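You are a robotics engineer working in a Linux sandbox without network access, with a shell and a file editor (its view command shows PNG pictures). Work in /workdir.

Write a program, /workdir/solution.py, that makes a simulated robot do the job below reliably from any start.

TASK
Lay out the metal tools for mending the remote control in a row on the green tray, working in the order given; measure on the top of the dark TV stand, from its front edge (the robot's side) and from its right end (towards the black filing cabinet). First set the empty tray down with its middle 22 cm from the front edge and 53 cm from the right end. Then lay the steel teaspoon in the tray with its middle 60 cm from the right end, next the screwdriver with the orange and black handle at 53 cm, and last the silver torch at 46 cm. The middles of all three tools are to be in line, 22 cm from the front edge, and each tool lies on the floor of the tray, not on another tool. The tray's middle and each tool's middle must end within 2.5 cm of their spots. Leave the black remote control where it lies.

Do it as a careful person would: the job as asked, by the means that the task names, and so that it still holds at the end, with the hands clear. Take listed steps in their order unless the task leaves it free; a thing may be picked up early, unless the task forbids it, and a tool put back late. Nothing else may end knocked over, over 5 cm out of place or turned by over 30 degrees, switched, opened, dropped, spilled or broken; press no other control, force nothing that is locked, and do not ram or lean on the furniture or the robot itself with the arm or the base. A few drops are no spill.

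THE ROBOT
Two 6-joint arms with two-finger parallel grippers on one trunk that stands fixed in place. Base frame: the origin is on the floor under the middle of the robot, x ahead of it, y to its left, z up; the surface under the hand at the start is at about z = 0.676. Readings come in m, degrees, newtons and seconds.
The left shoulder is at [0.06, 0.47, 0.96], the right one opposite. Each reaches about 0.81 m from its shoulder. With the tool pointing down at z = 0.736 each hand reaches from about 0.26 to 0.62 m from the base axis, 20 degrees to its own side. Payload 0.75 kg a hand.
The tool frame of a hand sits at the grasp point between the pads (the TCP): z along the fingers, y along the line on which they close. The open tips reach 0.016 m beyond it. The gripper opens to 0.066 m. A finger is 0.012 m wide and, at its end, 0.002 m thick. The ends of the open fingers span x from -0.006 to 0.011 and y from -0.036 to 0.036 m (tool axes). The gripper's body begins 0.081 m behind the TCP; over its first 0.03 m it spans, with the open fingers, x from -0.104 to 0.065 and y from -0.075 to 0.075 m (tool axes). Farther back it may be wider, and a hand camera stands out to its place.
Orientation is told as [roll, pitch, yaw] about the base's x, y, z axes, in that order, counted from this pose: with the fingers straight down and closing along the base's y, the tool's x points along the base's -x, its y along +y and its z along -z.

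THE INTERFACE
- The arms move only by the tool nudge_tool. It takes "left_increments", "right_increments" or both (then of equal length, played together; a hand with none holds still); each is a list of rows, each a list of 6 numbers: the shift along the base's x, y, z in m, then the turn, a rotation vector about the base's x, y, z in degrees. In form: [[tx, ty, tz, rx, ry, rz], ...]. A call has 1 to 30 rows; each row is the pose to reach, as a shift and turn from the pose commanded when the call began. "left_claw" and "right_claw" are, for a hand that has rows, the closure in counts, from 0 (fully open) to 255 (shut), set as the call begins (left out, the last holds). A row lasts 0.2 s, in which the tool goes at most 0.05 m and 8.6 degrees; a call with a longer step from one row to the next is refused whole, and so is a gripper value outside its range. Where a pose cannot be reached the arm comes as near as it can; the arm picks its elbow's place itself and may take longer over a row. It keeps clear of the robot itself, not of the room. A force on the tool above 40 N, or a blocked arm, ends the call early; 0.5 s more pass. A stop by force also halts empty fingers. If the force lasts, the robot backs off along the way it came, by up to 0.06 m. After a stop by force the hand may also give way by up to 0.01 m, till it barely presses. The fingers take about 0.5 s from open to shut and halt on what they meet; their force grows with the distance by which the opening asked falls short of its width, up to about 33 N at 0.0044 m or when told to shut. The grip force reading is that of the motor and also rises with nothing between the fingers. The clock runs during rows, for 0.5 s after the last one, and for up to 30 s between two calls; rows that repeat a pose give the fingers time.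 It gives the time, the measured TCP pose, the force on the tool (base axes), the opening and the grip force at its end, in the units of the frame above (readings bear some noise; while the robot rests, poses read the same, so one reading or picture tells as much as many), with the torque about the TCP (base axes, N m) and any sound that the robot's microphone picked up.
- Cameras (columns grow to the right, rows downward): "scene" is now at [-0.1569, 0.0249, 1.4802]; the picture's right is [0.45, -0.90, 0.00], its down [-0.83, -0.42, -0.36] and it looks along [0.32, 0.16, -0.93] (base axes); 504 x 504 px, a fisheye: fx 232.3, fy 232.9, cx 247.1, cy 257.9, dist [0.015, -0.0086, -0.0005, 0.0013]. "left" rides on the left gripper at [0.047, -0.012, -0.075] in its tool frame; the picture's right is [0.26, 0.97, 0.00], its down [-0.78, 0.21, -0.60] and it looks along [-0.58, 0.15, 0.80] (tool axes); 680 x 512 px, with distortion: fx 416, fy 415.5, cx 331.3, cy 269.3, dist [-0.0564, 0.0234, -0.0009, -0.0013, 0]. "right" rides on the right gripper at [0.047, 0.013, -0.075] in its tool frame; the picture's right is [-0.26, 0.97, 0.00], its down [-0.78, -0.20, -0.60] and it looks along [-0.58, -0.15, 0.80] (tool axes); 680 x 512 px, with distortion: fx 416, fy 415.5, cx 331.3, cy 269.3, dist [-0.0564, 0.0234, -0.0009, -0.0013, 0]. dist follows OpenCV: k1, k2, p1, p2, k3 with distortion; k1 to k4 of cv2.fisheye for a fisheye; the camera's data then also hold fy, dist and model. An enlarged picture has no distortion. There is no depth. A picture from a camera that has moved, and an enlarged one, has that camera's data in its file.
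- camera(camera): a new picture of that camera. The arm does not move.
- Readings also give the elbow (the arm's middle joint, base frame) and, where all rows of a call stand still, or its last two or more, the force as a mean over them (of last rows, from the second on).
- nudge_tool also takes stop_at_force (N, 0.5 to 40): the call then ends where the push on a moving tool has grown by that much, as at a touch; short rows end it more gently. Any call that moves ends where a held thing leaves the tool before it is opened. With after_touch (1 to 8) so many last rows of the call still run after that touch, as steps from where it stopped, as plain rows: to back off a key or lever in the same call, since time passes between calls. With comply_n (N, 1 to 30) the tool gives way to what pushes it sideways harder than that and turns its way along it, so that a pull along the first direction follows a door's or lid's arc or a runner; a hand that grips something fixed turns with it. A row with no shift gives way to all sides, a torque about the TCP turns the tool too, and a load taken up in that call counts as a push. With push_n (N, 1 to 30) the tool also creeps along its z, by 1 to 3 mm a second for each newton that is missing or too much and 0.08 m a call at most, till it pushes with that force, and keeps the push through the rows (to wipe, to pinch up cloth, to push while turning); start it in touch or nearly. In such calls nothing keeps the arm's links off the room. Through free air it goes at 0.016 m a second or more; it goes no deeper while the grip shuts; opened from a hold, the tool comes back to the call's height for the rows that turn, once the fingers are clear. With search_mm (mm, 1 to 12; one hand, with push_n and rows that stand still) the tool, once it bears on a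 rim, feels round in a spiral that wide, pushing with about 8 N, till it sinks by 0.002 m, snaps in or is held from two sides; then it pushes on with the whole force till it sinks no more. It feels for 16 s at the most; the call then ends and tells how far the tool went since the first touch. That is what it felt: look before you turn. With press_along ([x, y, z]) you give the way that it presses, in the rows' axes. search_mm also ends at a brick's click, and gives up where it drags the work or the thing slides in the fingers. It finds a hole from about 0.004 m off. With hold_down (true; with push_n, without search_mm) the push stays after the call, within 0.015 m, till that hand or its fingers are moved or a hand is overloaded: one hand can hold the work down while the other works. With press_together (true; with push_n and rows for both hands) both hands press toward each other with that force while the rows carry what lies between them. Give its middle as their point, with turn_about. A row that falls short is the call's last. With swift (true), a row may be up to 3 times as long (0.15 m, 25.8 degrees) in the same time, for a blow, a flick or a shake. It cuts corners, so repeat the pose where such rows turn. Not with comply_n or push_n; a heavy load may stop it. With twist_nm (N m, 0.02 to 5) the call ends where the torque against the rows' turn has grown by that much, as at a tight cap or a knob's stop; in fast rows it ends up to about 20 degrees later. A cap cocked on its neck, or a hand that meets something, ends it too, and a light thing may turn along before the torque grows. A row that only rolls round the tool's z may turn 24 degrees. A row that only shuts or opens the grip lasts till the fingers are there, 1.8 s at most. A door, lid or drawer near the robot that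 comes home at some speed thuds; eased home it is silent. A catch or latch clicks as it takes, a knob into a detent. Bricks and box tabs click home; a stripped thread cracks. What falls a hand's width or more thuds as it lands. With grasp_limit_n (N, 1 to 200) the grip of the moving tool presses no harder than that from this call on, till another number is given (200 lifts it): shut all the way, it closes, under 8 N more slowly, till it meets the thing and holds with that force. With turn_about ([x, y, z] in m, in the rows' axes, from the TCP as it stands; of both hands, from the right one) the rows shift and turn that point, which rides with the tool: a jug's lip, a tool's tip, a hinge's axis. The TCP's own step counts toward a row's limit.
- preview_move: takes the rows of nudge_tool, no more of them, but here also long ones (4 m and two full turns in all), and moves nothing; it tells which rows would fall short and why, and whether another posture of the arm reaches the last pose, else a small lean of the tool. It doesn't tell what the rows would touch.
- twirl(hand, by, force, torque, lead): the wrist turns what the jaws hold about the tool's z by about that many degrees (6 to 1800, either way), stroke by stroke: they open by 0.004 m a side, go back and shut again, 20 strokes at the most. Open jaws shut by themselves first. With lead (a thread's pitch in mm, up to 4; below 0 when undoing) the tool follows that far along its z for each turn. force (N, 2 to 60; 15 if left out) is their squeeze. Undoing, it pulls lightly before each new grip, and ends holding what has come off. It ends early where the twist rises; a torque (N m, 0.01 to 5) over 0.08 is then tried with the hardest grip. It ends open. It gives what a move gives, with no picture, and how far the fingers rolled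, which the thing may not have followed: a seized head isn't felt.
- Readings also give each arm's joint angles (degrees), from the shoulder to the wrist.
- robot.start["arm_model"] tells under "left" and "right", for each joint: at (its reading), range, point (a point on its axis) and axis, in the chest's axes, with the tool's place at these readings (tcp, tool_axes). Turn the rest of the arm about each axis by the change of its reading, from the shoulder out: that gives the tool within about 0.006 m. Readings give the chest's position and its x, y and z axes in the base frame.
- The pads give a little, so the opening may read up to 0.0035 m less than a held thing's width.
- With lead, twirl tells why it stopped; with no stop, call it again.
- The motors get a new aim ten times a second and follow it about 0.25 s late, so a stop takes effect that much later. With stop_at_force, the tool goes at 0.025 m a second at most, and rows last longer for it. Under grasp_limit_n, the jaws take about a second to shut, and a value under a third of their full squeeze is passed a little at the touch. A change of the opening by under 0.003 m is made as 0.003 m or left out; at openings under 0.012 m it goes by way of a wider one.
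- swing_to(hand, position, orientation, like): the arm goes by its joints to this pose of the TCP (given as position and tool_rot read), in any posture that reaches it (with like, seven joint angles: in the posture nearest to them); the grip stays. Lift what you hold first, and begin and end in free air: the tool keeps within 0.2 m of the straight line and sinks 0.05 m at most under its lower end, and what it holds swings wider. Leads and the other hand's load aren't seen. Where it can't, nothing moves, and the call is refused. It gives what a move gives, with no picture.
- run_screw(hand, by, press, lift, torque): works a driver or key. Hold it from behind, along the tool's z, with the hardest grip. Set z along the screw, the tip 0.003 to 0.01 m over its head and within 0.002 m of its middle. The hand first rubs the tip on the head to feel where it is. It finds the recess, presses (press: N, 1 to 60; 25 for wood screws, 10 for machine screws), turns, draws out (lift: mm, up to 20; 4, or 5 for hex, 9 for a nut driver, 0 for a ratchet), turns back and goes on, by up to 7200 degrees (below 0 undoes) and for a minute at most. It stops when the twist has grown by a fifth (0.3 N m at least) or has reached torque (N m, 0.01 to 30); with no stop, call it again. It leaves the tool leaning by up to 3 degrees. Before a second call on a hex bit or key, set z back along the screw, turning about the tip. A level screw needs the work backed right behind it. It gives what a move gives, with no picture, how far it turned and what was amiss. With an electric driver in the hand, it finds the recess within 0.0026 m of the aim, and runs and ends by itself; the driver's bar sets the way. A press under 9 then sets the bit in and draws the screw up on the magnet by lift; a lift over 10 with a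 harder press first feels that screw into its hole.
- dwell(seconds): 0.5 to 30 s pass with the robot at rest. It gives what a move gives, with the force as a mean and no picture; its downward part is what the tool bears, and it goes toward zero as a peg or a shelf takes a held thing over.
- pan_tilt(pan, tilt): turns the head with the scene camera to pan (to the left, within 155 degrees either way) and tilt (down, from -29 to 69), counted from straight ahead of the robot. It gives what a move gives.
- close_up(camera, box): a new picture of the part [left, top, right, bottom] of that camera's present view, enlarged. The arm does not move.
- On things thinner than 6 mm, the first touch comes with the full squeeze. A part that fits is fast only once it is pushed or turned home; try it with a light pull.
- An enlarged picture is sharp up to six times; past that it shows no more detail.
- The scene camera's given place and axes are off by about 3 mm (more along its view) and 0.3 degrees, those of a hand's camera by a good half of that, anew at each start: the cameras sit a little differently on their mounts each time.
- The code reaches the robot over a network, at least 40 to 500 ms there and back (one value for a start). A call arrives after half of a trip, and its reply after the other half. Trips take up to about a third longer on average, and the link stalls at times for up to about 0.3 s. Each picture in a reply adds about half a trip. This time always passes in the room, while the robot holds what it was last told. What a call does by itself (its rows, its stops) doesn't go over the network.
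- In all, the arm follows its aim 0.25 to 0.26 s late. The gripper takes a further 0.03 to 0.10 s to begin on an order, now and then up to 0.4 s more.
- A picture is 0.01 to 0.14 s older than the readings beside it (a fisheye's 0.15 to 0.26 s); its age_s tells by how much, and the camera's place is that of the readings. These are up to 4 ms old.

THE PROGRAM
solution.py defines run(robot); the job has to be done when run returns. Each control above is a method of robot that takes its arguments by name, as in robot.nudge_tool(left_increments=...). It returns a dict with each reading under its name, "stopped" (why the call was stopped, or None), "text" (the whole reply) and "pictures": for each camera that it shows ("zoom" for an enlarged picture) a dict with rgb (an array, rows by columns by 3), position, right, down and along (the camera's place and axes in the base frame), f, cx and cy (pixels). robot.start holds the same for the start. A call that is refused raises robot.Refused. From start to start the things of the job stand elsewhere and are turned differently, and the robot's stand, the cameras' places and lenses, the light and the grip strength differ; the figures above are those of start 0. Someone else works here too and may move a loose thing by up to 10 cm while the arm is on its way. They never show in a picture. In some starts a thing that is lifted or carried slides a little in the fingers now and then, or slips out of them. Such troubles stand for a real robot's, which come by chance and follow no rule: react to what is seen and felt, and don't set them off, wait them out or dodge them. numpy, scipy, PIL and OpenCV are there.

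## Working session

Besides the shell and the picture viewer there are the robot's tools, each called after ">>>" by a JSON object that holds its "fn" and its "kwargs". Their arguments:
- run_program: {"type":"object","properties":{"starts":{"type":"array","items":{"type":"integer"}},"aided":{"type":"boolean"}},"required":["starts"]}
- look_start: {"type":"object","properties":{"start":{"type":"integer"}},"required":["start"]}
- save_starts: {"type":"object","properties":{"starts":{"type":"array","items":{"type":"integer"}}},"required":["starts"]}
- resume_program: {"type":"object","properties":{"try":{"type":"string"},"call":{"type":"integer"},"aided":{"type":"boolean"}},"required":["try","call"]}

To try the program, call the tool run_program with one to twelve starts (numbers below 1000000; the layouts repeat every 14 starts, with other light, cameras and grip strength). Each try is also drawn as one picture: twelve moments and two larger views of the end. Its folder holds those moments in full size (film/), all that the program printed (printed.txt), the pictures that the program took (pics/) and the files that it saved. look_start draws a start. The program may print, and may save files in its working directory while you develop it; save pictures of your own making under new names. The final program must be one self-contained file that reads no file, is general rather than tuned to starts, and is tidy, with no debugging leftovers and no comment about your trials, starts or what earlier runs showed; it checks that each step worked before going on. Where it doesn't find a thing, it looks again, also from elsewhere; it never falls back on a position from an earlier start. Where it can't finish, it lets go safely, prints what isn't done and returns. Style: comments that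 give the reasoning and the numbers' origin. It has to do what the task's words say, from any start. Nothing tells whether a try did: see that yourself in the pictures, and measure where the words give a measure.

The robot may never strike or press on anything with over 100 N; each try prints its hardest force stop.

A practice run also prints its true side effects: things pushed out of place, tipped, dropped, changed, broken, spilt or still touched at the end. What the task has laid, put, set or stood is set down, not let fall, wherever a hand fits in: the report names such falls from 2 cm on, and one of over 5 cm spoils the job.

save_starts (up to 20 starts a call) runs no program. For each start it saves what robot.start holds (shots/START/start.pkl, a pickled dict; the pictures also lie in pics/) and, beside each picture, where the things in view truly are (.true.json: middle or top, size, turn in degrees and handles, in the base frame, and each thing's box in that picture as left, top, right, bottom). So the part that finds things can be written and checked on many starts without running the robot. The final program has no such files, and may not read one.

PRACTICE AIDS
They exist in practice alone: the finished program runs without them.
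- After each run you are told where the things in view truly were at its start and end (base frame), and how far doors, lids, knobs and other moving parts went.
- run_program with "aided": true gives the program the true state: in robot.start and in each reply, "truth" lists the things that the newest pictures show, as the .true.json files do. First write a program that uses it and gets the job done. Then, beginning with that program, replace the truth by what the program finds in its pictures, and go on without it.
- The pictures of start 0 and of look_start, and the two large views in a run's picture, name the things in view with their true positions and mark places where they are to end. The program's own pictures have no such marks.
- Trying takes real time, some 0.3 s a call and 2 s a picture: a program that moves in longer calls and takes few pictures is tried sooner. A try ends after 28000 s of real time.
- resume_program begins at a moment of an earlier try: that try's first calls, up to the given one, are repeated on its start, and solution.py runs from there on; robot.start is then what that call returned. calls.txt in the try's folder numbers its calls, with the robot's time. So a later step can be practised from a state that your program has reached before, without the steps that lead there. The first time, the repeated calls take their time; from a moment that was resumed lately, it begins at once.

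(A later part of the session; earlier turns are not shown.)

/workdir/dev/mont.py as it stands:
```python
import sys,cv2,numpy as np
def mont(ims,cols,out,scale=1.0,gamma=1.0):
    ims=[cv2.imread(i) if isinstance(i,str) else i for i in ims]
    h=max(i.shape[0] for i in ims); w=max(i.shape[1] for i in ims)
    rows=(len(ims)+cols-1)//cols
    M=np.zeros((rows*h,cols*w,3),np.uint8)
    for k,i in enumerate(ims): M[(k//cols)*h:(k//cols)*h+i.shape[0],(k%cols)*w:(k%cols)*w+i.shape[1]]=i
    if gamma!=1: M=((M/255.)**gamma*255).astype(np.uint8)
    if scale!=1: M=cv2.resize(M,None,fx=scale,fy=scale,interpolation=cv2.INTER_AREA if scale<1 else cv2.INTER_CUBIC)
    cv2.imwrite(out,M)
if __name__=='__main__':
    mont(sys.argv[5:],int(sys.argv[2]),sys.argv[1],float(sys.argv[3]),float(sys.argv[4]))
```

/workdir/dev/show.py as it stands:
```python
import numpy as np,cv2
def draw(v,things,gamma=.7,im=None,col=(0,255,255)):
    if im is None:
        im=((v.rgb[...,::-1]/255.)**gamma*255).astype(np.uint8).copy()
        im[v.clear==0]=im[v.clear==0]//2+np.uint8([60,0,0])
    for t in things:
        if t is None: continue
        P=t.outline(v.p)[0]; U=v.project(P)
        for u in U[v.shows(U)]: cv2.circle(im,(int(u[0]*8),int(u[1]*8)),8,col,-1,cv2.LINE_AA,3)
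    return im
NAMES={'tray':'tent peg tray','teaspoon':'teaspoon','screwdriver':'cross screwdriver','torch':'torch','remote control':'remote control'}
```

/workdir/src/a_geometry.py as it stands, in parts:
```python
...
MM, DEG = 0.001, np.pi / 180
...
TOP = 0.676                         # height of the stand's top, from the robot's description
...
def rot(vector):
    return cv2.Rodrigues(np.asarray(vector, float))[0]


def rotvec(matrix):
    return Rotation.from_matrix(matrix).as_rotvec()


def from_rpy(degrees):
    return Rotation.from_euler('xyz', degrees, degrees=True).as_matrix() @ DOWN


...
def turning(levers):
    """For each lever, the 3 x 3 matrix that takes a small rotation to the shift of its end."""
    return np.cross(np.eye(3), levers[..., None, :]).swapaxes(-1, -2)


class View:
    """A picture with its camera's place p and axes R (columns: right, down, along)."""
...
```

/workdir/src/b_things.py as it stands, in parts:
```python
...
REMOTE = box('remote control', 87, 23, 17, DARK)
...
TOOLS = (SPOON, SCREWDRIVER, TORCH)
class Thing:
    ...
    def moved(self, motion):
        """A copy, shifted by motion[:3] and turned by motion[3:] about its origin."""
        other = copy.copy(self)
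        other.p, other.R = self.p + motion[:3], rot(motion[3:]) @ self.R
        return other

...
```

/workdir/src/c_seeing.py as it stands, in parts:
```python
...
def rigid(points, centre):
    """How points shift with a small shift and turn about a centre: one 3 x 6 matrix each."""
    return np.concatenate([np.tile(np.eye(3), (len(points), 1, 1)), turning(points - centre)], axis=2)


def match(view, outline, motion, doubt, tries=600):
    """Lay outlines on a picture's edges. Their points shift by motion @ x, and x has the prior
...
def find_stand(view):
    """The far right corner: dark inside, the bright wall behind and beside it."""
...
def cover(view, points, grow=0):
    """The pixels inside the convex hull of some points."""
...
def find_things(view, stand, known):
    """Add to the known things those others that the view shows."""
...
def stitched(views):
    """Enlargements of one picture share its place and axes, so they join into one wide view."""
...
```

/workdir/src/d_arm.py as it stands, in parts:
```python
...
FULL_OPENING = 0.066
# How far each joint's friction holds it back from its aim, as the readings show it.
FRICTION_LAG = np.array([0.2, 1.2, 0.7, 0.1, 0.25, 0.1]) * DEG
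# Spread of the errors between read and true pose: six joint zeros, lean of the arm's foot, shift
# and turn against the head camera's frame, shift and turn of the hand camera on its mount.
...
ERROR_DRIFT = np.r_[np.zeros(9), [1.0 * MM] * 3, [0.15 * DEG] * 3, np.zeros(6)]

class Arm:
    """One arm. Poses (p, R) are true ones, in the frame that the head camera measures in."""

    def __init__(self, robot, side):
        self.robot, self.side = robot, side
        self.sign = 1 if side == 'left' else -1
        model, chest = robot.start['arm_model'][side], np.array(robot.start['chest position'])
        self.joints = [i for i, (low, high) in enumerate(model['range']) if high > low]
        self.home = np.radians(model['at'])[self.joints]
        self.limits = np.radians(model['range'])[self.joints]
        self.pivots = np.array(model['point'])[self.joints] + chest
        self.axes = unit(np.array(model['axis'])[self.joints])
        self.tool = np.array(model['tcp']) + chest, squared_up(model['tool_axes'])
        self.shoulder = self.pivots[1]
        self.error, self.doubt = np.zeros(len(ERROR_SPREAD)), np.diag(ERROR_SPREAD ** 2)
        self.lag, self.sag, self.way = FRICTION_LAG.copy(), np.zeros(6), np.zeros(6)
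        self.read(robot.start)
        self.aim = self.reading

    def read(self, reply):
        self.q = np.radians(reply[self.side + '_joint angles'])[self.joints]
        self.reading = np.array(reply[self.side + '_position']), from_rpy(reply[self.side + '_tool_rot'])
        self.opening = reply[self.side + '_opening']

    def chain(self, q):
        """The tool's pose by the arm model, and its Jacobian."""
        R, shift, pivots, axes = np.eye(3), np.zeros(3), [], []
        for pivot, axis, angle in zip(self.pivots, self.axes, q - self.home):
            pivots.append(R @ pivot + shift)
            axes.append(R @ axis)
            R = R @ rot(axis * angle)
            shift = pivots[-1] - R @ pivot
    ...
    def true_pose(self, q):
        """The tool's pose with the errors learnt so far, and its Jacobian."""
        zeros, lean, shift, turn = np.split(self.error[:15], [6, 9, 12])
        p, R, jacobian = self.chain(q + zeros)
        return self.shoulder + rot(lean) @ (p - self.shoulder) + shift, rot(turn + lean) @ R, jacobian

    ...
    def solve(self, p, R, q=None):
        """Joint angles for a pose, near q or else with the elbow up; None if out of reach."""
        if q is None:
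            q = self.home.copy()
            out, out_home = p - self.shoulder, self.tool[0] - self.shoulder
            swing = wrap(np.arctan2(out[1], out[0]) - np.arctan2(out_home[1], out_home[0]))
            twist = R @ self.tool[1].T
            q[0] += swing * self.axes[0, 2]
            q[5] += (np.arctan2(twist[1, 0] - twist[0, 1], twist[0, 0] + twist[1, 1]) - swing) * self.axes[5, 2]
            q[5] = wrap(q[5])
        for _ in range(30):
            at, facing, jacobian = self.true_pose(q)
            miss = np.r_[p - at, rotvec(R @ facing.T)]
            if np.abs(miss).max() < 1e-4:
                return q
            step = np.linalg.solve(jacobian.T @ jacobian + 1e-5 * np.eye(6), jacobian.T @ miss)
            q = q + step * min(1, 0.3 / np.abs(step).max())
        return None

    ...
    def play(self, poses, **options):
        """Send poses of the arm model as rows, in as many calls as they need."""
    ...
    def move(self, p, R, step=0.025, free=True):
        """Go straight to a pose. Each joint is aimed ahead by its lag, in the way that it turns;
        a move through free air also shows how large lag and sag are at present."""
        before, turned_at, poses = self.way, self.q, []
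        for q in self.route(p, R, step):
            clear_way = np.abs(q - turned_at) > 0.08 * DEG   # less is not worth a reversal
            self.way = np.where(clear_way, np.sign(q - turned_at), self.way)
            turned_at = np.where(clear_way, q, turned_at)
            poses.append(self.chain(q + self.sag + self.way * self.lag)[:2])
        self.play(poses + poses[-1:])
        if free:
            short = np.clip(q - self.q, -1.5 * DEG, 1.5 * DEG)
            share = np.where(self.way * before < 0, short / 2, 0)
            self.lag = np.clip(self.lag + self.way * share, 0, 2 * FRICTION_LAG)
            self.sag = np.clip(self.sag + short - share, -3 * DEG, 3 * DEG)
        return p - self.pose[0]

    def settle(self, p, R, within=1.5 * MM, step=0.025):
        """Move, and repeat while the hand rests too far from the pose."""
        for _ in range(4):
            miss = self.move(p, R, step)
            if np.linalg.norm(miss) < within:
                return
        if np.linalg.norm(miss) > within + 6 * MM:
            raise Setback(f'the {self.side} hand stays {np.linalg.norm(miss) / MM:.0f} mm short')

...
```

View /workdir/tmp/a.png

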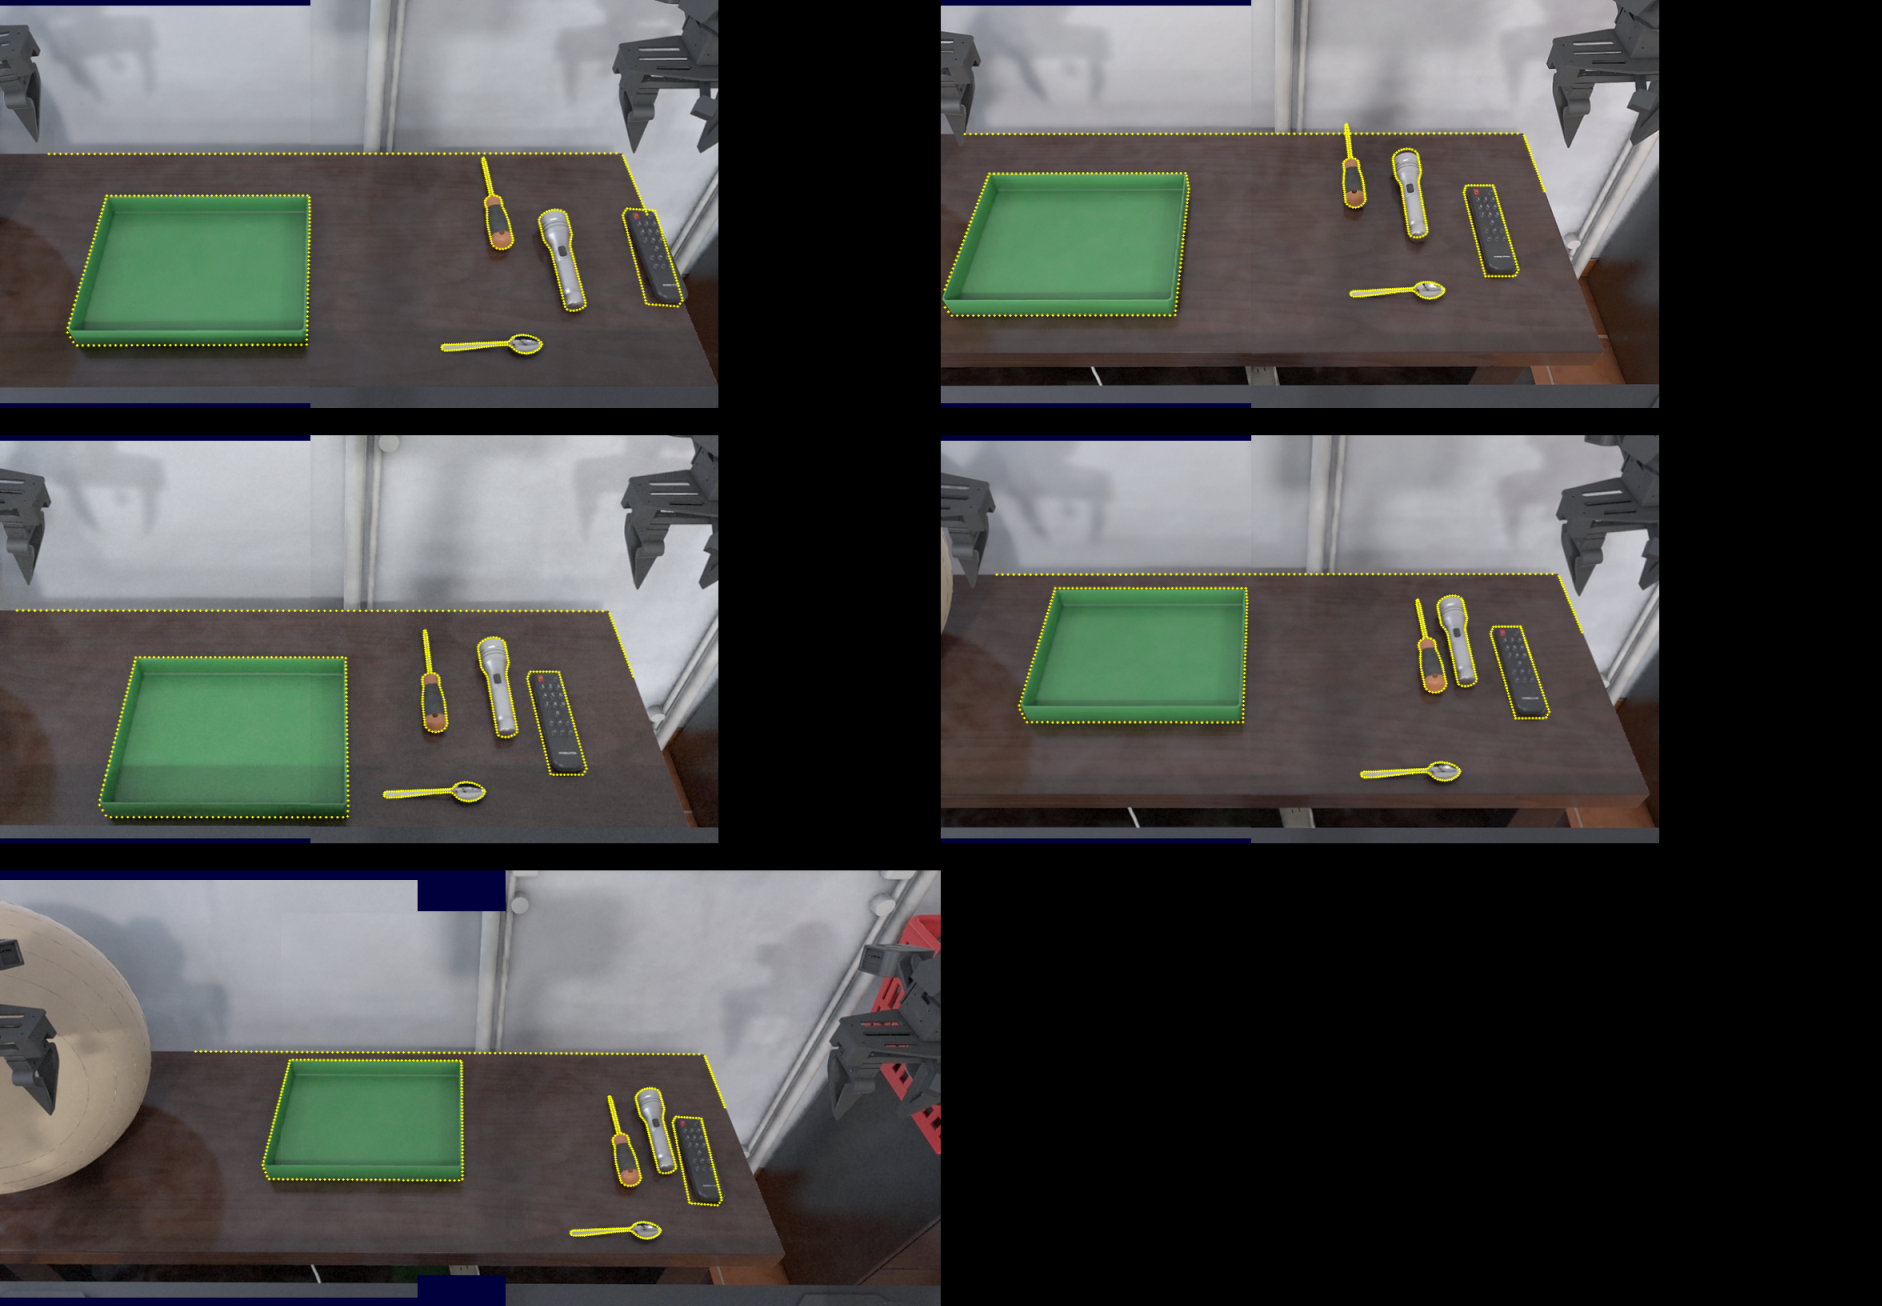

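```bash
cd /workdir; python3 - <<'E'
import re
s=open('src/d_arm.py').read()
s=s.replace('''# How far each joint's friction holds it back from its aim, as the readings show it.
FRICTION_LAG = np.array([0.2, 1.2, 0.7, 0.1, 0.25, 0.1]) * DEG
''','''# A finger's cross-sections from the tip up: z, x from and to, y from and to beyond the opening.
FINGER = np.array([[16, -3, 11, 0, 2], [-45, -28, 26, 3, 23], [-56, -28, 28, 4, 26]]) * MM
# How far friction holds each joint back from its aim, and how far the shoulder sags per metre of
# reach, as aims and readings differ.
FRICTION_LAG = np.array([0.15, 1.15, 0.5, 0.1, 0.22, 0.12]) * DEG
SAG_PER_REACH = np.array([0, -3.1, -0.5, 0, 0, 0]) * DEG
''')
s=s.replace('''

class Arm:''','''

def fingers(opening):
    """The corners of both fingers in tool axes, by finger and cross-section."""
    return np.array([[[(x, side * (opening / 2 + y), z) for x in xs for y in ys]
                      for z, xs, ys in zip(FINGER[:, 0], FINGER[:, 1:3], FINGER[:, 3:])] for side in (1, -1)])


class Arm:''')
s=s.replace('''        self.q = np.radians(reply[self.side + '_joint angles'])[self.joints]
        self.reading = np.array(reply[self.side + '_position']), from_rpy(reply[self.side + '_tool_rot'])
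        self.opening = reply[self.side + '_opening']
''','''        self.reading = np.array(reply[self.side + '_position']), from_rpy(reply[self.side + '_tool_rot'])
        self.opening = reply[self.side + '_opening']
        q = np.radians(reply[self.side + '_joint angles'])[self.joints]
        p, R, jacobian = self.chain(q)   # the pose reads finer than the joints do
        self.q = q + self.correction(jacobian, self.reading[0] - p, self.reading[1] @ R.T)

    @staticmethod
    def correction(jacobian, shift, turn):
        return np.linalg.solve(jacobian.T @ jacobian + 1e-5 * np.eye(6), jacobian.T @ np.r_[shift, rotvec(turn)])
''')
s=s.replace('''            miss = np.r_[p - at, rotvec(R @ facing.T)]
            if np.abs(miss).max() < 1e-4:
                return q
            step = np.linalg.solve(jacobian.T @ jacobian + 1e-5 * np.eye(6), jacobian.T @ miss)
            q = q + step * min(1, 0.3 / np.abs(step).max())
''','''            if max(np.abs(p - at).max(), np.abs(R - facing).max()) < 1e-4:
                return q
            step = self.correction(jacobian, p - at, R @ facing.T)
            q = q + step * min(1, 0.3 / np.abs(step).max())
''')
s=s.replace('''            poses.append(self.chain(q + self.sag + self.way * self.lag)[:2])
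        self.play(poses + poses[-1:])
        if free:
            short = np.clip(q - self.q, -1.5 * DEG, 1.5 * DEG)
            share = np.where(self.way * before < 0, short / 2, 0)
            self.lag = np.clip(self.lag + self.way * share, 0, 2 * FRICTION_LAG)
            self.sag = np.clip(self.sag + short - share, -3 * DEG, 3 * DEG)
''','''            sag = self.sag + SAG_PER_REACH * np.linalg.norm((self.chain(q)[0] - self.shoulder)[:2])
            poses.append(self.chain(q + sag + self.way * self.lag)[:2])
        self.play(poses + poses[-1:])
        if free:
            short = 0.7 * np.clip(q - self.q, -1.5 * DEG, 1.5 * DEG)   # a part of it is chance
            by_lag = np.where(self.way * before < 0, 0.4 * short, 0)
            self.lag = np.clip(self.lag + self.way * by_lag, 0.5 * FRICTION_LAG, 1.6 * FRICTION_LAG)
            self.sag = np.clip(self.sag + short - by_lag, -3 * DEG, 3 * DEG)
''')
s=s.replace("within=1.5 * MM","within=2 * MM")
s+='''
    def picture(self):
        """The hand camera's picture, with the camera's place in tool axes and the fingers blanked."""
        reply = self.robot.camera(camera=self.side)
        self.read(reply)
        view, (p, R) = View(reply['pictures'][self.side]), self.reading
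        for finger in fingers(self.opening) @ R.T + p:
            view.clear[cover(view, np.linspace(finger[:-1], finger[1:], 8).reshape(-1, 3), 12)] = 0
        self.mount = (view.p - p) @ R, R.T @ view.R
        return self.posed(view)

    def posed(self, view):
        """The picture with its camera where the errors learnt so far put it."""
        view, (p, R) = copy.copy(view), self.pose
        view.p = p + R @ (self.mount[0] + self.error[15:18])
        view.R = R @ rot(self.error[18:]) @ self.mount[1]
        return view

    def effect(self, point):
        """How a point of the hand shifts and turns with each of the errors."""
        p, R, jacobian = self.true_pose(self.q)
        at_tool = np.c_[jacobian, np.vstack([turning(p - self.shoulder), np.eye(3)]), np.eye(6)]
        return np.c_[np.vstack([rigid(point[None], p)[0], np.eye(6)[3:]]) @ at_tool, np.kron(np.eye(2), R)]

    def calibrate(self, view, things):
        """Match a hand picture against things at known places and learn the arm's errors from it,
        as a Kalman filter does. Gives each thing as the picture places it, with its agreement."""
        self.doubt = self.doubt + np.diag(ERROR_DRIFT ** 2)
        for first in (True, False):
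            view = self.posed(view)
            effect = self.effect(view.p)
            outlines = [thing.outline(view.p) for thing in things]
            outline = [np.concatenate(part) for part in zip(*outlines)]
            owner = np.repeat(np.arange(len(things)), [len(points) for points, _, _ in outlines])
            # Besides the camera, each thing may move by the little that its place is unsure.
            motion = np.concatenate([-rigid(outline[0], view.p)] + [
                rigid(outline[0], thing.p)[..., [0, 1, 2, 5]] * (owner == i)[:, None, None]
                for i, thing in enumerate(things)], axis=2)
            doubt = np.diag(np.r_[np.zeros(6), *[
                (3 * MM, 3 * MM, 0.7 * MM, 1.2 * DEG) if thing.shape in TOOLS else
                (1.5 * MM, 1.5 * MM, 0.7 * MM, 0.15 * DEG) for thing in things]] ** 2)
            doubt[:6, :6] = expected = effect @ self.doubt @ effect.T
            unsure = np.trace(expected[3:, 3:]) > (2 * DEG) ** 2
            x, left, agreement = match(view, outline, motion, doubt, 3000 if unsure and first else 600)
            shares = [share(agreement[owner == i]) for i in range(len(things))]
            if np.nansum(agreement) < 15 or not np.nanmax(shares + [0]) > 0.45:
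                return [(thing, np.minimum(part, 0)) for thing, part in zip(things, shares)]
            gain = self.doubt @ effect.T @ np.linalg.inv(expected)
            self.error = self.error + gain @ x[:6]
            if np.linalg.norm(x[3:6]) < 2 * DEG:   # a larger turn is fitted again from where it led
                break
        self.doubt = self.doubt - gain @ (expected - left[:6, :6]) @ gain.T
        return [(thing.moved(np.array([dx, dy, 0, 0, 0, turn])), part)
                for thing, (dx, dy, _, turn), part in zip(things, x[6:].reshape(-1, 4), shares)]
'''
open('src/d_arm.py','w').write(s)
E
cat > dev/s2.py <<'E'
import sys,pickle,time,json; sys.path[:0]=['/workdir','/workdir/dev']
from solution import *
from mont import mont
from show import *
np.set_printoptions(linewidth=200,suppress=True,precision=1)
class Fake:
    def camera(s,camera): return s.reply
for s in map(int,sys.argv[1:]):
    st,log=pickle.load(open(f'runs/005_start{s}/log.pkl','rb')); pics=[l for l in log if l[0]=='pic']
    v=stitched([View(l[3]['pictures']['zoom']) for l in pics[:2]]); stand=find_stand(v); things=find_things(v,stand,{}); things.pop(REMOTE)
    r=Fake(); r.start=st; arms={h:Arm(r,h) for h in ('left','right')}; ims=[]
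    for l in pics[2:]:
        a=arms[l[1]]; r.reply=l[3]; t0=time.time(); v=a.picture(); p0,R0=a.pose
        res=a.calibrate(v,[stand,*things.values()]); p,R=a.pose; G=a.effect(p)[:,:15]; sd=np.sqrt(np.diag(G@a.doubt[:15,:15]@G.T))
        print(s,l[1][0],'z',round(p[2]-TOP,2),'dp',(p-p0)/MM,'dr',rotvec(R@R0.T)/DEG,'sd',sd[:3]/MM,'share',[round(float(x[1]),2) for x in res],round(time.time()-t0,1))
        ims.append(draw(a.posed(v),[x[0] for x in res]))
    for a in arms.values(): print(a.error[:9]/DEG,a.error[9:12]/MM,a.error[15:18]/MM)
    mont(ims,6,f'tmp/a{s}.png',.48)
E
cat src/a_geometry.py src/b_things.py src/c_seeing.py src/d_arm.py > solution.py; python3 dev/s2.py 12
```

```text
Traceback (most recent call last):
  File "/workdir/dev/s2.py", line 13, in <module>
    a=arms[l[1]]; r.reply=l[3]; t0=time.time(); v=a.picture(); p0,R0=a.pose
                                                  ~~~~~~~~~^^
  File "/workdir/solution.py", line 642, in picture
    self.read(reply)
    ~~~~~~~~~^^^^^^^
  File "/workdir/solution.py", line 517, in read
    self.reading = np.array(reply[self.side + '_position']), from_rpy(reply[self.side + '_tool_rot'])
                            ~~~~~^^^^^^^^^^^^^^^^^^^^^^^^^
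KeyError: 'right_position'
```

View /workdir/tmp/a12.png

```text
The path /workdir/tmp/a12.png does not exist. Please provide a valid path.
```

```bash
cd /workdir; python3 - <<'E'
import pickle
st,log=pickle.load(open('runs/005_start12/log.pkl','rb')); l=[l for l in log if l[0]=='pic'][3]
print(l[3].keys(), l[3]['text'][:300]); print({k:v for k,v in l[3]['pictures']['right'].items() if k!='rgb'})
s=open('src/d_arm.py').read()
s=s.replace('''        self.read(robot.start)
        self.aim = self.reading
''','''        self.read(robot.start)
        self.aim = p, R = self.reading
        camera = View(robot.start['pictures'][side])
        self.mount = (camera.p - p) @ R, R.T @ camera.R
''')
s=s.replace('''        self.reading = np.array(reply[self.side + '_position']), from_rpy(reply[self.side + '_tool_rot'])
        self.opening = reply[self.side + '_opening']
        q = np.radians(reply[self.side + '_joint angles'])[self.joints]
        p, R, jacobian = self.chain(q)   # the pose reads finer than the joints do
        self.q = q + self.correction(jacobian, self.reading[0] - p, self.reading[1] @ R.T)
''','''        self.opening = reply[self.side + '_opening']
        self.q = np.radians(reply[self.side + '_joint angles'])[self.joints]
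        self.note(np.array(reply[self.side + '_position']), from_rpy(reply[self.side + '_tool_rot']))

    def note(self, p, R):
        """Take in a reading of the tool's pose, which is finer than that of the joints."""
        at, facing, jacobian = self.chain(self.q)
        self.reading, self.q = (p, R), self.q + self.correction(jacobian, p - at, R @ facing.T)
''')
s=s.replace('''        """The hand camera's picture, with the camera's place in tool axes and the fingers blanked."""
        reply = self.robot.camera(camera=self.side)
        self.read(reply)
        view, (p, R) = View(reply['pictures'][self.side]), self.reading
''','''        """The hand camera's picture, with the fingers blanked."""
        view = View(self.robot.camera(camera=self.side)['pictures'][self.side])
        R = view.R @ self.mount[1].T
        p = view.p - R @ self.mount[0]
        self.note(p, R)
''')
s=s.replace('''        self.mount = (view.p - p) @ R, R.T @ view.R
''','')
open('src/d_arm.py','w').write(s)
E
sed -i 's/r.reply=l\[3\];/r.reply=l[3]; a.read(l[4]);/' dev/s2.py
cat src/a_geometry.py src/b_things.py src/c_seeing.py src/d_arm.py > solution.py; python3 dev/s2.py 12
```

```text
dict_keys(['stopped', 'text', 'taken', 'truth', 'pictures']) taken
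{'position': array([ 0.5099, -0.2475,  0.9076]), 'right': array([0.8606, 0.4817, 0.1652]), 'down': array([ 0.3554, -0.8005,  0.4825]), 'along': array([ 0.3647, -0.3565, -0.8601]), 'f': 416.0, 'cx': 331.3, 'cy': 269.3, 'fy': 415.5, 'dist': array([-0.0564,  0.0234, -0.0009, -0.0013,  0.    ]), 'model': 'radial', 'age_s': 0.111}
12 r z 0.21 dp [-0.2 -0.9  3.2] dr [-2.9 -1.5  5.3] sd [3.2 3.4 3.9] share [nan, nan, 0.73, 0.56, 0.86] 0.7
12 r z 0.15 dp [ 1.1 -0.1 -0.4] dr [-0.1 -0.2  0.1] sd [2.4 2.8 2.2] share [0.8, nan, 0.64, 0.83, nan] 0.1
12 r z 0.12 dp [ 0.5  0.6 -0.6] dr [-0.1  0.1 -0.1] sd [2.2 2.  2.1] share [0.91, nan, 0.35, 0.75, nan] 0.2
12 r z 0.13 dp [ 0.4  0.4 -0.2] dr [-0.   0.  -0.1] sd [2.1 1.9 2.1] share [0.91, nan, 0.32, 0.77, nan] 0.2
12 r z 0.14 dp [-1.4  0.4  0.7] dr [ 0.1 -0.   0.2] sd [1.9 2.1 2.3] share [0.88, nan, 0.56, 0.81, 0.76] 0.1
12 r z 0.2 dp [-0.3 -3.1  0.1] dr [0.3 0.1 0. ] sd [1.5 1.4 2.1] share [0.64, 0.85, 0.52, nan, nan] 0.1
12 r z 0.16 dp [-0.   0.4 -0.3] dr [ 0.  0. -0.] sd [1.6 1.5 2.1] share [0.68, nan, 0.64, 0.8, nan] 0.1
12 r z 0.15 dp [ 0.   0.2 -0.2] dr [-0. -0.  0.] sd [1.7 1.5 2. ] share [0.82, nan, 0.56, 0.82, nan] 0.2
12 r z 0.12 dp [-0.7  1.   0.2] dr [0. 0. 0.] sd [1.4 1.6 2.1] share [0.71, nan, 0.87, nan, 0.91] 0.1
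12 r z 0.23 dp [ 0.1 -0.1 -1. ] dr [-0.1  0.  -0.1] sd [1.7 1.7 2.1] share [0.69, nan, 0.61, 0.86, nan] 0.1
12 r z 0.2 dp [0.4 0.2 0.4] dr [-0. -0.  0.] sd [1.8 1.6 2.2] share [0.74, nan, 0.8, 0.82, nan] 0.1
12 r z 0.2 dp [0.4 0.  0.1] dr [-0.  0.  0.] sd [2.  1.7 2.3] share [0.73, nan, 0.74, 0.85, nan] 0.1
12 r z 0.14 dp [0.1 0.4 0.2] dr [ 0.  0. -0.] sd [1.9 2.  2.6] share [nan, 0.75, nan, nan, 0.97] 0.1
12 r z 0.22 dp [0.3 0.1 0. ] dr [-0.  0.  0.] sd [2.  1.9 2.5] share [0.72, nan, 0.76, 0.79, nan] 0.1
12 r z 0.2 dp [-0.4  0.6  1.4] dr [ 0.  -0.1 -0. ] sd [2.  1.8 2.2] share [0.79, nan, 0.62, 0.79, nan] 0.1
12 r z 0.21 dp [-0.4  0.3  0.5] dr [-0.  0. -0.] sd [2.  1.8 2.2] share [0.82, nan, 0.68, 0.82, nan] 0.1
12 r z 0.23 dp [ 0.1 -0.1 -0.5] dr [0.1 0.1 0.1] sd [1.8 1.9 2.4] share [0.93, nan, 0.58, 0.82, 0.86] 0.1
12 r z 0.14 dp [ 0.4 -1.  -0.7] dr [-0.1  0.   0. ] sd [1.8 1.8 2. ] share [0.87, nan, 0.72, 0.81, nan] 0.2
12 l z 0.17 dp [ 6.1 -4.   1.6] dr [ 3.3 -2.5 -3.1] sd [3.6 3.5 3.7] share [0.64, 0.93, nan, nan, nan] 0.9
12 l z 0.16 dp [-7.2 -5.   0.9] dr [-0.   0.2  0.7] sd [2.7 1.4 2.6] share [0.82, 0.88, nan, nan, nan] 0.2
12 l z 0.21 dp [ 0.   0.2 -0.1] dr [ 0.  -0.2 -0. ] sd [2.4 1.6 2. ] share [0.88, 0.95, nan, nan, nan] 0.1
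12 l z 0.21 dp [ 0.1  0.1 -0. ] dr [ 0. -0.  0.] sd [2.4 1.8 1.9] share [0.87, 0.96, nan, nan, nan] 0.1
12 l z 0.25 dp [-0.9 -1.2 -0.7] dr [-0.1 -0.2 -0.1] sd [2.3 2.  1.9] share [0.91, 0.92, nan, nan, nan] 0.1
12 l z 0.19 dp [-0.3 -0.1  0.1] dr [ 0.   0.  -0.1] sd [2.  1.7 1.9] share [0.82, 0.94, nan, nan, nan] 0.1
12 l z 0.18 dp [-0.1  0.  -0.3] dr [-0.   0.1 -0. ] sd [2.1 1.7 2. ] share [0.9, 0.94, nan, nan, nan] 0.1
12 l z 0.16 dp [-0.1  0.  -0.2] dr [0. 0. 0.] sd [2.2 1.8 2.1] share [0.94, 0.95, nan, nan, nan] 0.1
12 l z 0.17 dp [ 0.2 -0.2  0.3] dr [0.  0.  0.1] sd [2.3 1.4 2.2] share [0.81, 0.88, nan, nan, nan] 0.1
12 l z 0.2 dp [ 0.5  0.2 -0.4] dr [-0.1 -0.3 -0.1] sd [1.6 1.2 1.8] share [0.66, 0.92, 0.64, 0.67, nan] 0.1
12 l z 0.18 dp [0.1 0.3 0.2] dr [ 0.  -0.1  0. ] sd [1.5 1.3 1.8] share [0.78, 0.93, 0.71, 0.16, 0.77] 0.1
12 l z 0.18 dp [-0.2  0.2  0.1] dr [0.1 0.  0. ] sd [1.4 1.4 1.7] share [0.78, 0.93, 0.66, nan, 0.77] 0.1
12 l z 0.2 dp [-0.1 -0.3  0.1] dr [ 0.  0. -0.] sd [1.4 1.3 1.7] share [0.84, 0.95, nan, nan, 0.82] 0.2
12 l z 0.16 dp [ 0.3 -0.3 -0.2] dr [0.  0.1 0. ] sd [1.4 1.5 1.9] share [0.37, 0.92, nan, nan, nan] 0.1
12 l z 0.14 dp [ 0.1 -0.2  0.1] dr [0.  0.1 0. ] sd [1.5 1.7 1.9] share [0.45, 0.93, nan, nan, nan] 0.1
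12 l z 0.14 dp [ 0.2 -0.2 -0. ] dr [0. 0. 0.] sd [1.6 1.9 2. ] share [0.47, 0.93, nan, nan, nan] 0.1
12 l z 0.14 dp [ 0.4  0.3 -0.3] dr [-0.  0. -0.] sd [1.7 1.7 1.9] share [0.67, 0.9, nan, nan, nan] 0.1
12 l z 0.19 dp [-0.  -0.3 -0.2] dr [-0. -0. -0.] sd [1.7 1.6 2. ] share [0.3, 0.92, nan, nan, nan] 0.1
[ 1.1  0.  -0.1 -4.7 -1.1  1.1  0.3  0.1 -0.8] [-3.5 -6.7  0.5] [ 0.6  1.  -1.3]
[ 0.3  0.  -0.2 -2.4  0.3 -3.7 -0.1  0.2  0.2] [-3.2 -1.   1.6] [ 0.   0.8 -0.6]
```

View /workdir/tmp/a12.png

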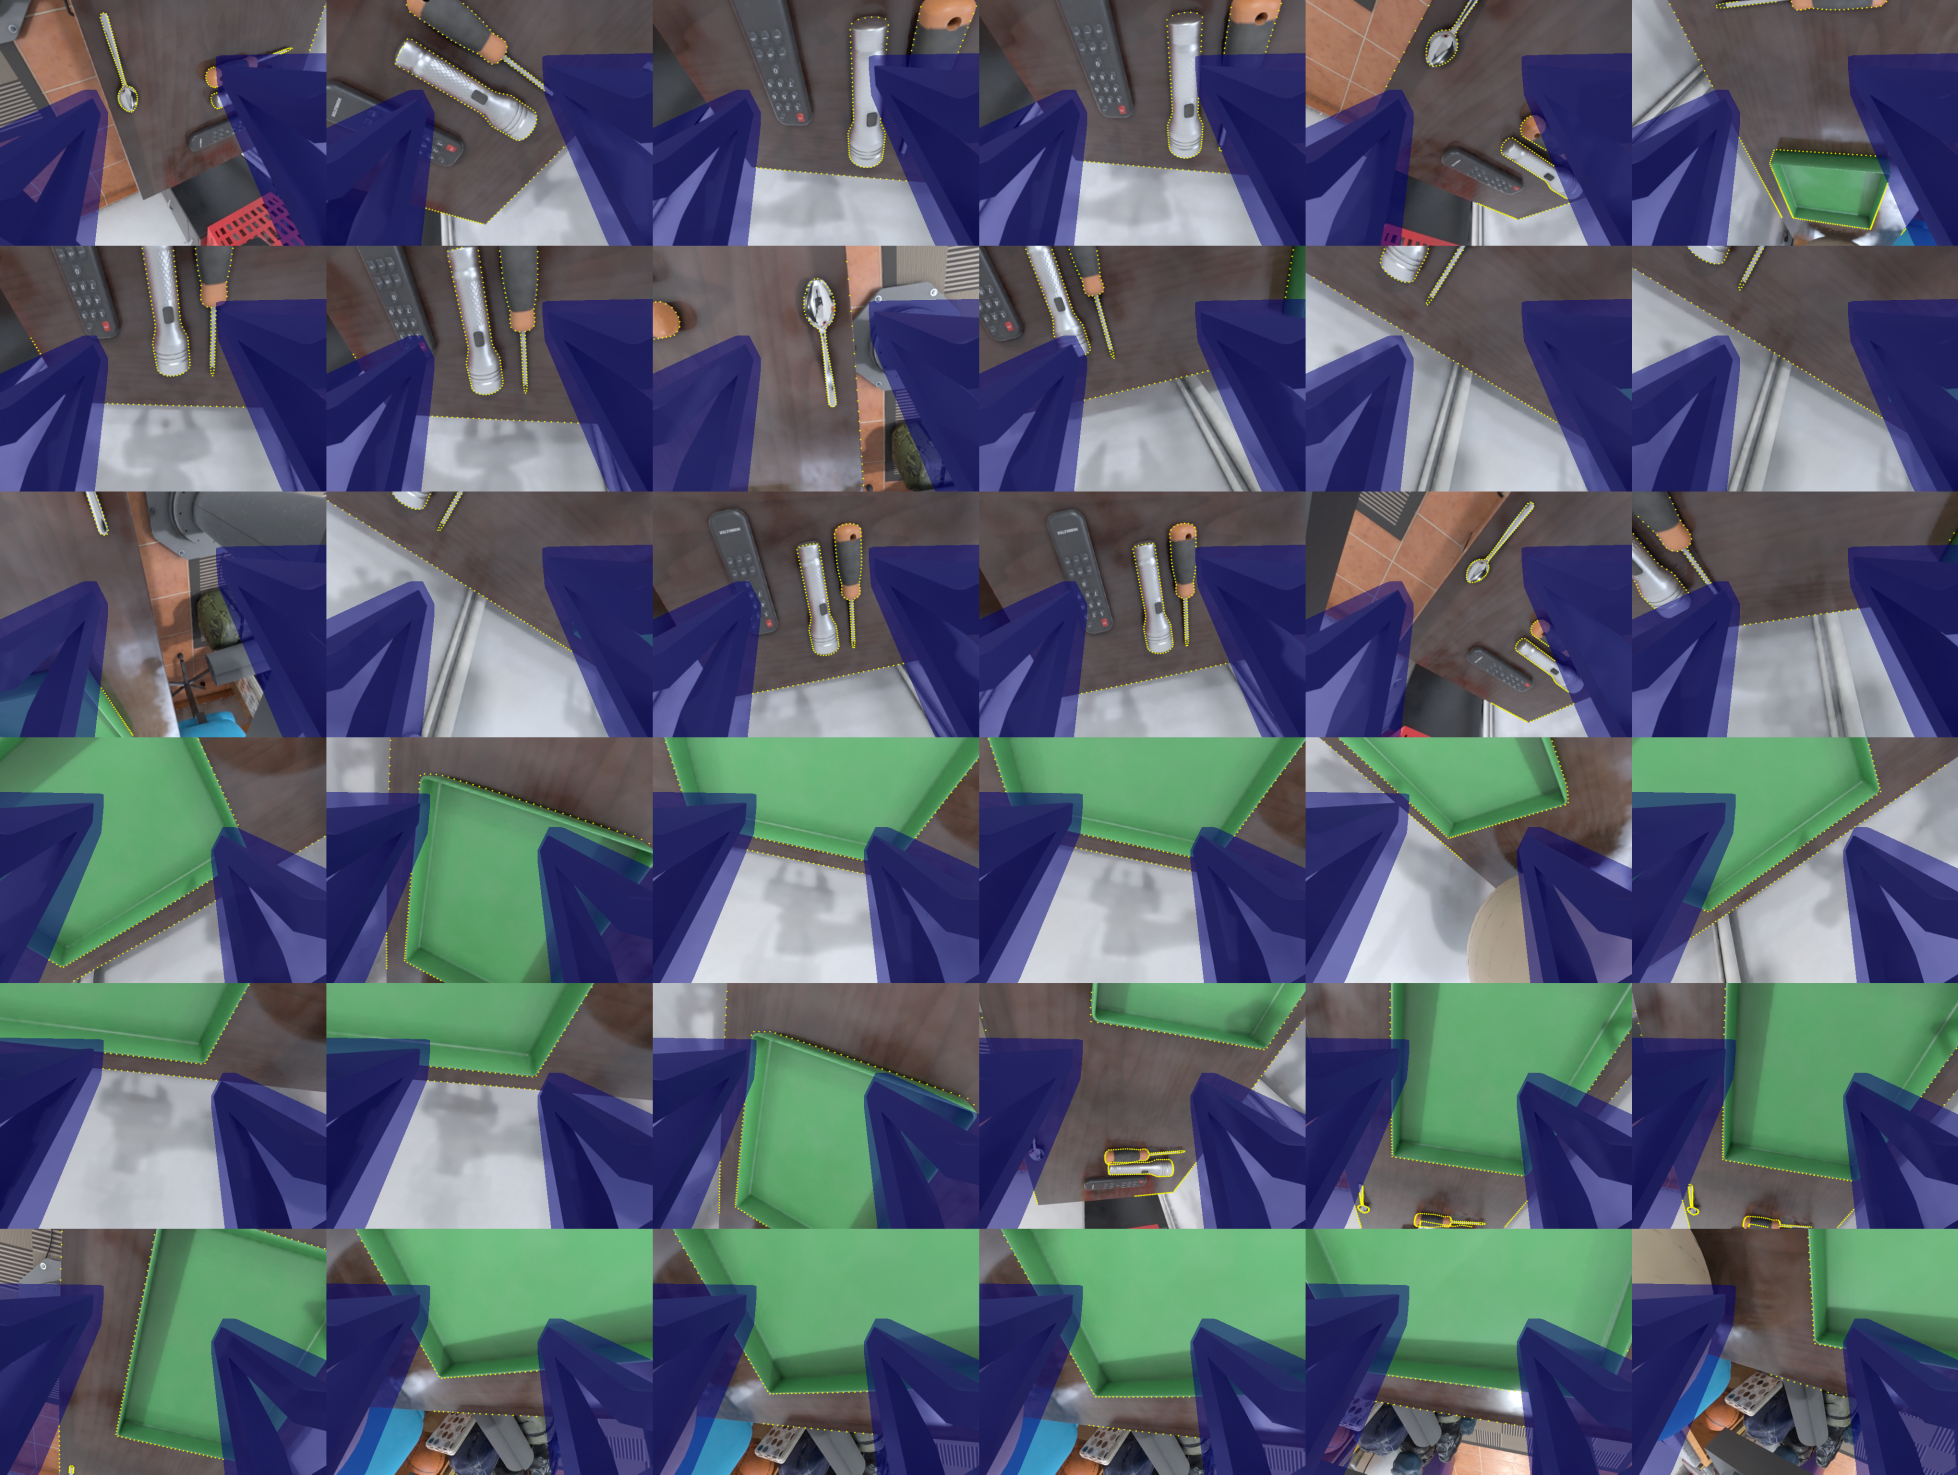

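```bash
cd /workdir; python3 dev/s2.py 1 6 7 > tmp/o.txt; awk '{k=$1 $2; c[k]++; if (c[k]<=6 || $0 ~ /^\[/) print}' tmp/o.txt | cut -c1-140
```

```text
1 r z 0.25 dp [ 8.3 -2.8 -3.2] dr [-2.1 -2.2 -1.7] sd [2.7 2.8 3. ] share [0.92, nan, 0.61, 0.82, 0.86] 0.8
1 r z 0.25 dp [0.7 3.7 0.3] dr [ 0.4  0.2 -0.1] sd [2.6 2.7 2.8] share [0.73, nan, 0.66, 0.8, nan] 0.1
1 r z 0.22 dp [0.7 0.3 1. ] dr [0.3 0.2 0. ] sd [1.9 1.6 2.1] share [0.47, 0.84, 0.54, 0.86, nan] 0.1
1 r z 0.22 dp [ 0.6 -0.1  0.2] dr [0.  0.1 0. ] sd [1.8 1.6 2. ] share [0.5, 0.84, 0.56, 0.86, nan] 0.1
1 r z 0.22 dp [ 0.1  0.9 -1.1] dr [-0.1  0.1 -0.1] sd [1.7 1.7 2.2] share [0.46, 0.89, 0.43, nan, 0.92] 0.1
1 r z 0.23 dp [ 0.2  0.1 -0.1] dr [ 0.   0.  -0.1] sd [1.9 2.  2.6] share [0.67, nan, nan, nan, nan] 0.1
1 l z 0.13 dp [  3.7 -13.3   1.2] dr [-3.8 -1.6  7.7] sd [4.2 5.4 5.7] share [nan, 0.93, nan, nan, nan] 0.7
1 l z 0.23 dp [ 2.2  2.4 -2.6] dr [-1.6 -0.3 -0.7] sd [2.9 2.3 3.2] share [0.18, 0.86, nan, nan, nan] 0.1
1 l z 0.23 dp [1.2 0.9 1.7] dr [-0.4  0.  -0.1] sd [2.5 2.  2.7] share [0.63, 0.93, nan, nan, nan] 0.1
1 l z 0.22 dp [0.7 0.2 0. ] dr [-0.1  0.  -0. ] sd [2.5 2.  2.7] share [0.63, 0.93, nan, nan, nan] 0.1
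1 l z 0.22 dp [ 0.2  0.1 -0.1] dr [-0.   0.1 -0.1] sd [2.4 2.  2.7] share [0.67, 0.93, nan, nan, nan] 0.2
1 l z 0.18 dp [-1.7  0.5  1.5] dr [ 0.  -0.4 -0. ] sd [1.9 1.7 2.1] share [0.46, 0.93, nan, nan, nan] 0.1
[-0.6 -0.1 -0.3  4.3 -3.6  3.7 -0.1  0.1  0.4] [-4.2  4.6 -0.5] [ 2.1  0.7 -0.7]
[ 0.3  0.2 -0.1 -1.9  0.4  3.1 -0.5 -0.2  0.2] [ 6.2  2.6 -0.6] [-0.9 -1.2  0.4]
6 r z 0.16 dp [ 4.  -0.2 -1.3] dr [-0.3 -0.7  0.9] sd [3.3 3.3 3.7] share [0.66, nan, nan, nan, 0.81] 0.6
6 r z 0.12 dp [1.8 5.1 2.3] dr [-1.3 -0.2 -0. ] sd [2.6 2.9 2.4] share [0.44, nan, 0.52, 0.79, nan] 0.1
6 r z 0.12 dp [ 1.2  1.7 -1.1] dr [-0.   0.2 -0.2] sd [2.3 2.2 2. ] share [nan, nan, 0.37, 0.84, nan] 0.1
6 r z 0.14 dp [ 0.8  0.5 -0.3] dr [ 0.   0.2 -0. ] sd [2.3 2.1 2. ] share [0.93, nan, 0.39, 0.83, nan] 0.1
6 r z 0.14 dp [ 0.6  0.3 -0.2] dr [ 0.   0.2 -0. ] sd [2.2 2.1 2. ] share [0.94, nan, 0.39, 0.83, nan] 0.1
6 r z 0.18 dp [-3.9 -1.4 -3.8] dr [-0.4  0.7 -0.5] sd [2.2 2.5 2.5] share [0.3, nan, 0.77, nan, nan] 0.1
6 l z 0.22 dp [ 5.9 11.4 -1.8] dr [ 1.8 -0.8  1.8] sd [2.7 2.3 2.4] share [0.61, 0.93, 0.4, 0.76, 0.87] 0.8
6 l z 0.19 dp [ 0.4 -1.5  1. ] dr [-0.4 -0.3 -0.2] sd [2.2 2.1 1.9] share [0.88, 0.94, 0.58, 0.63, 0.9] 0.1
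6 l z 0.19 dp [-0.6 -1.2 -0.9] dr [ 0.1  0.1 -0. ] sd [2.1 2.1 2.1] share [0.57, 0.93, 0.65, 0.77, nan] 0.1
6 l z 0.19 dp [ 0.2 -0.4 -0.3] dr [-0.  0. -0.] sd [2.1 2.1 2.1] share [0.57, 0.93, 0.64, 0.77, nan] 0.1
6 l z 0.18 dp [-0.6 -0.1  0.2] dr [ 0.2 -0.1  0. ] sd [1.6 1.5 2.1] share [0.91, 0.94, nan, nan, nan] 0.1
6 l z 0.22 dp [ 0.7 -0.3  0.3] dr [ 0.  -0.1 -0. ] sd [1.9 1.7 2.3] share [0.72, 0.94, nan, nan, nan] 0.1
[ 0.2  0.  -0.1 -2.   0.1  2.7  0.2  0.  -0.1] [ 2.9  3.8 -0.5] [1.8 0.1 0.5]
[ 0.3  0.2 -0.4 -1.8  0.8 -0.  -0.1  0.2  0.2] [ 9.2 11.4  0. ] [-0.7  0.1 -0.6]
7 r z 0.14 dp [-3.3 -1.2  2.6] dr [0.2 0.1 0.8] sd [2.5 2.3 2.5] share [0.87, 0.91, 0.46, 0.75, nan] 0.6
7 r z 0.17 dp [ 3.3 -4.2  0.1] dr [-0.  -0.5 -0. ] sd [2.  2.3 2.3] share [0.76, nan, 0.62, 0.86, nan] 0.1
7 r z 0.15 dp [-1.3  0.6  0.2] dr [-0.   0.1 -0. ] sd [1.5 1.6 2. ] share [nan, 0.87, 0.57, 0.84, 0.87] 0.1
7 r z 0.18 dp [-0.4  0.5  0.1] dr [-0.1  0.   0. ] sd [1.6 1.6 2.1] share [0.78, 0.86, 0.58, 0.8, 0.82] 0.1
7 r z 0.19 dp [ 1.   0.6 -0.2] dr [0.1 0.  0. ] sd [1.6 1.4 2.1] share [0.88, nan, 0.61, 0.82, 0.83] 0.1
7 r z 0.2 dp [-0.8 -0.6 -0.2] dr [0.1 0.1 0.1] sd [1.6 1.4 2. ] share [0.73, 0.9, nan, nan, nan] 0.1
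7 l z 0.23 dp [ 1.9 -6.6  1.5] dr [ 1.9 -2.4 -2.1] sd [3.3 3.1 3.6] share [0.82, 0.95, 0.61, 0.74, 0.77] 0.7
7 l z 0.23 dp [ 0.2 -2.9 -0.5] dr [-0.1 -0.  -0. ] sd [2.9 2.1 3.5] share [0.61, 0.95, 0.81, nan, nan] 0.1
7 l z 0.14 dp [-0.   0.   0.7] dr [ 0.1 -0.   0. ] sd [2.2 2.2 2.1] share [0.89, 0.95, nan, nan, nan] 0.1
7 l z 0.14 dp [ 0.   0.  -0.1] dr [ 0.  0. -0.] sd [2.2 2.3 2.1] share [0.88, 0.95, nan, nan, nan] 0.1
7 l z 0.17 dp [ 0.2 -0.4  0.1] dr [-0.1  0.  -0.1] sd [1.8 2.  1.8] share [0.66, 0.94, nan, nan, nan] 0.2
7 l z 0.22 dp [0.1 0.3 0.9] dr [-0.1 -0.1  0.1] sd [1.7 1.4 2. ] share [0.66, 0.94, 0.52, 0.8, nan] 0.1
[ 0.7 -0.  -0.1 -3.4 -0.1  0.8  0.   0.  -0.5] [-0.1 -7.5 -2. ] [ 0.3 -1.7  0.5]
[-0.2 -0.   0.   0.5 -0.6 -1.3 -0.2  0.  -0.1] [-2.4 -3.9  3. ] [-0.8  1.9 -1.3]
```

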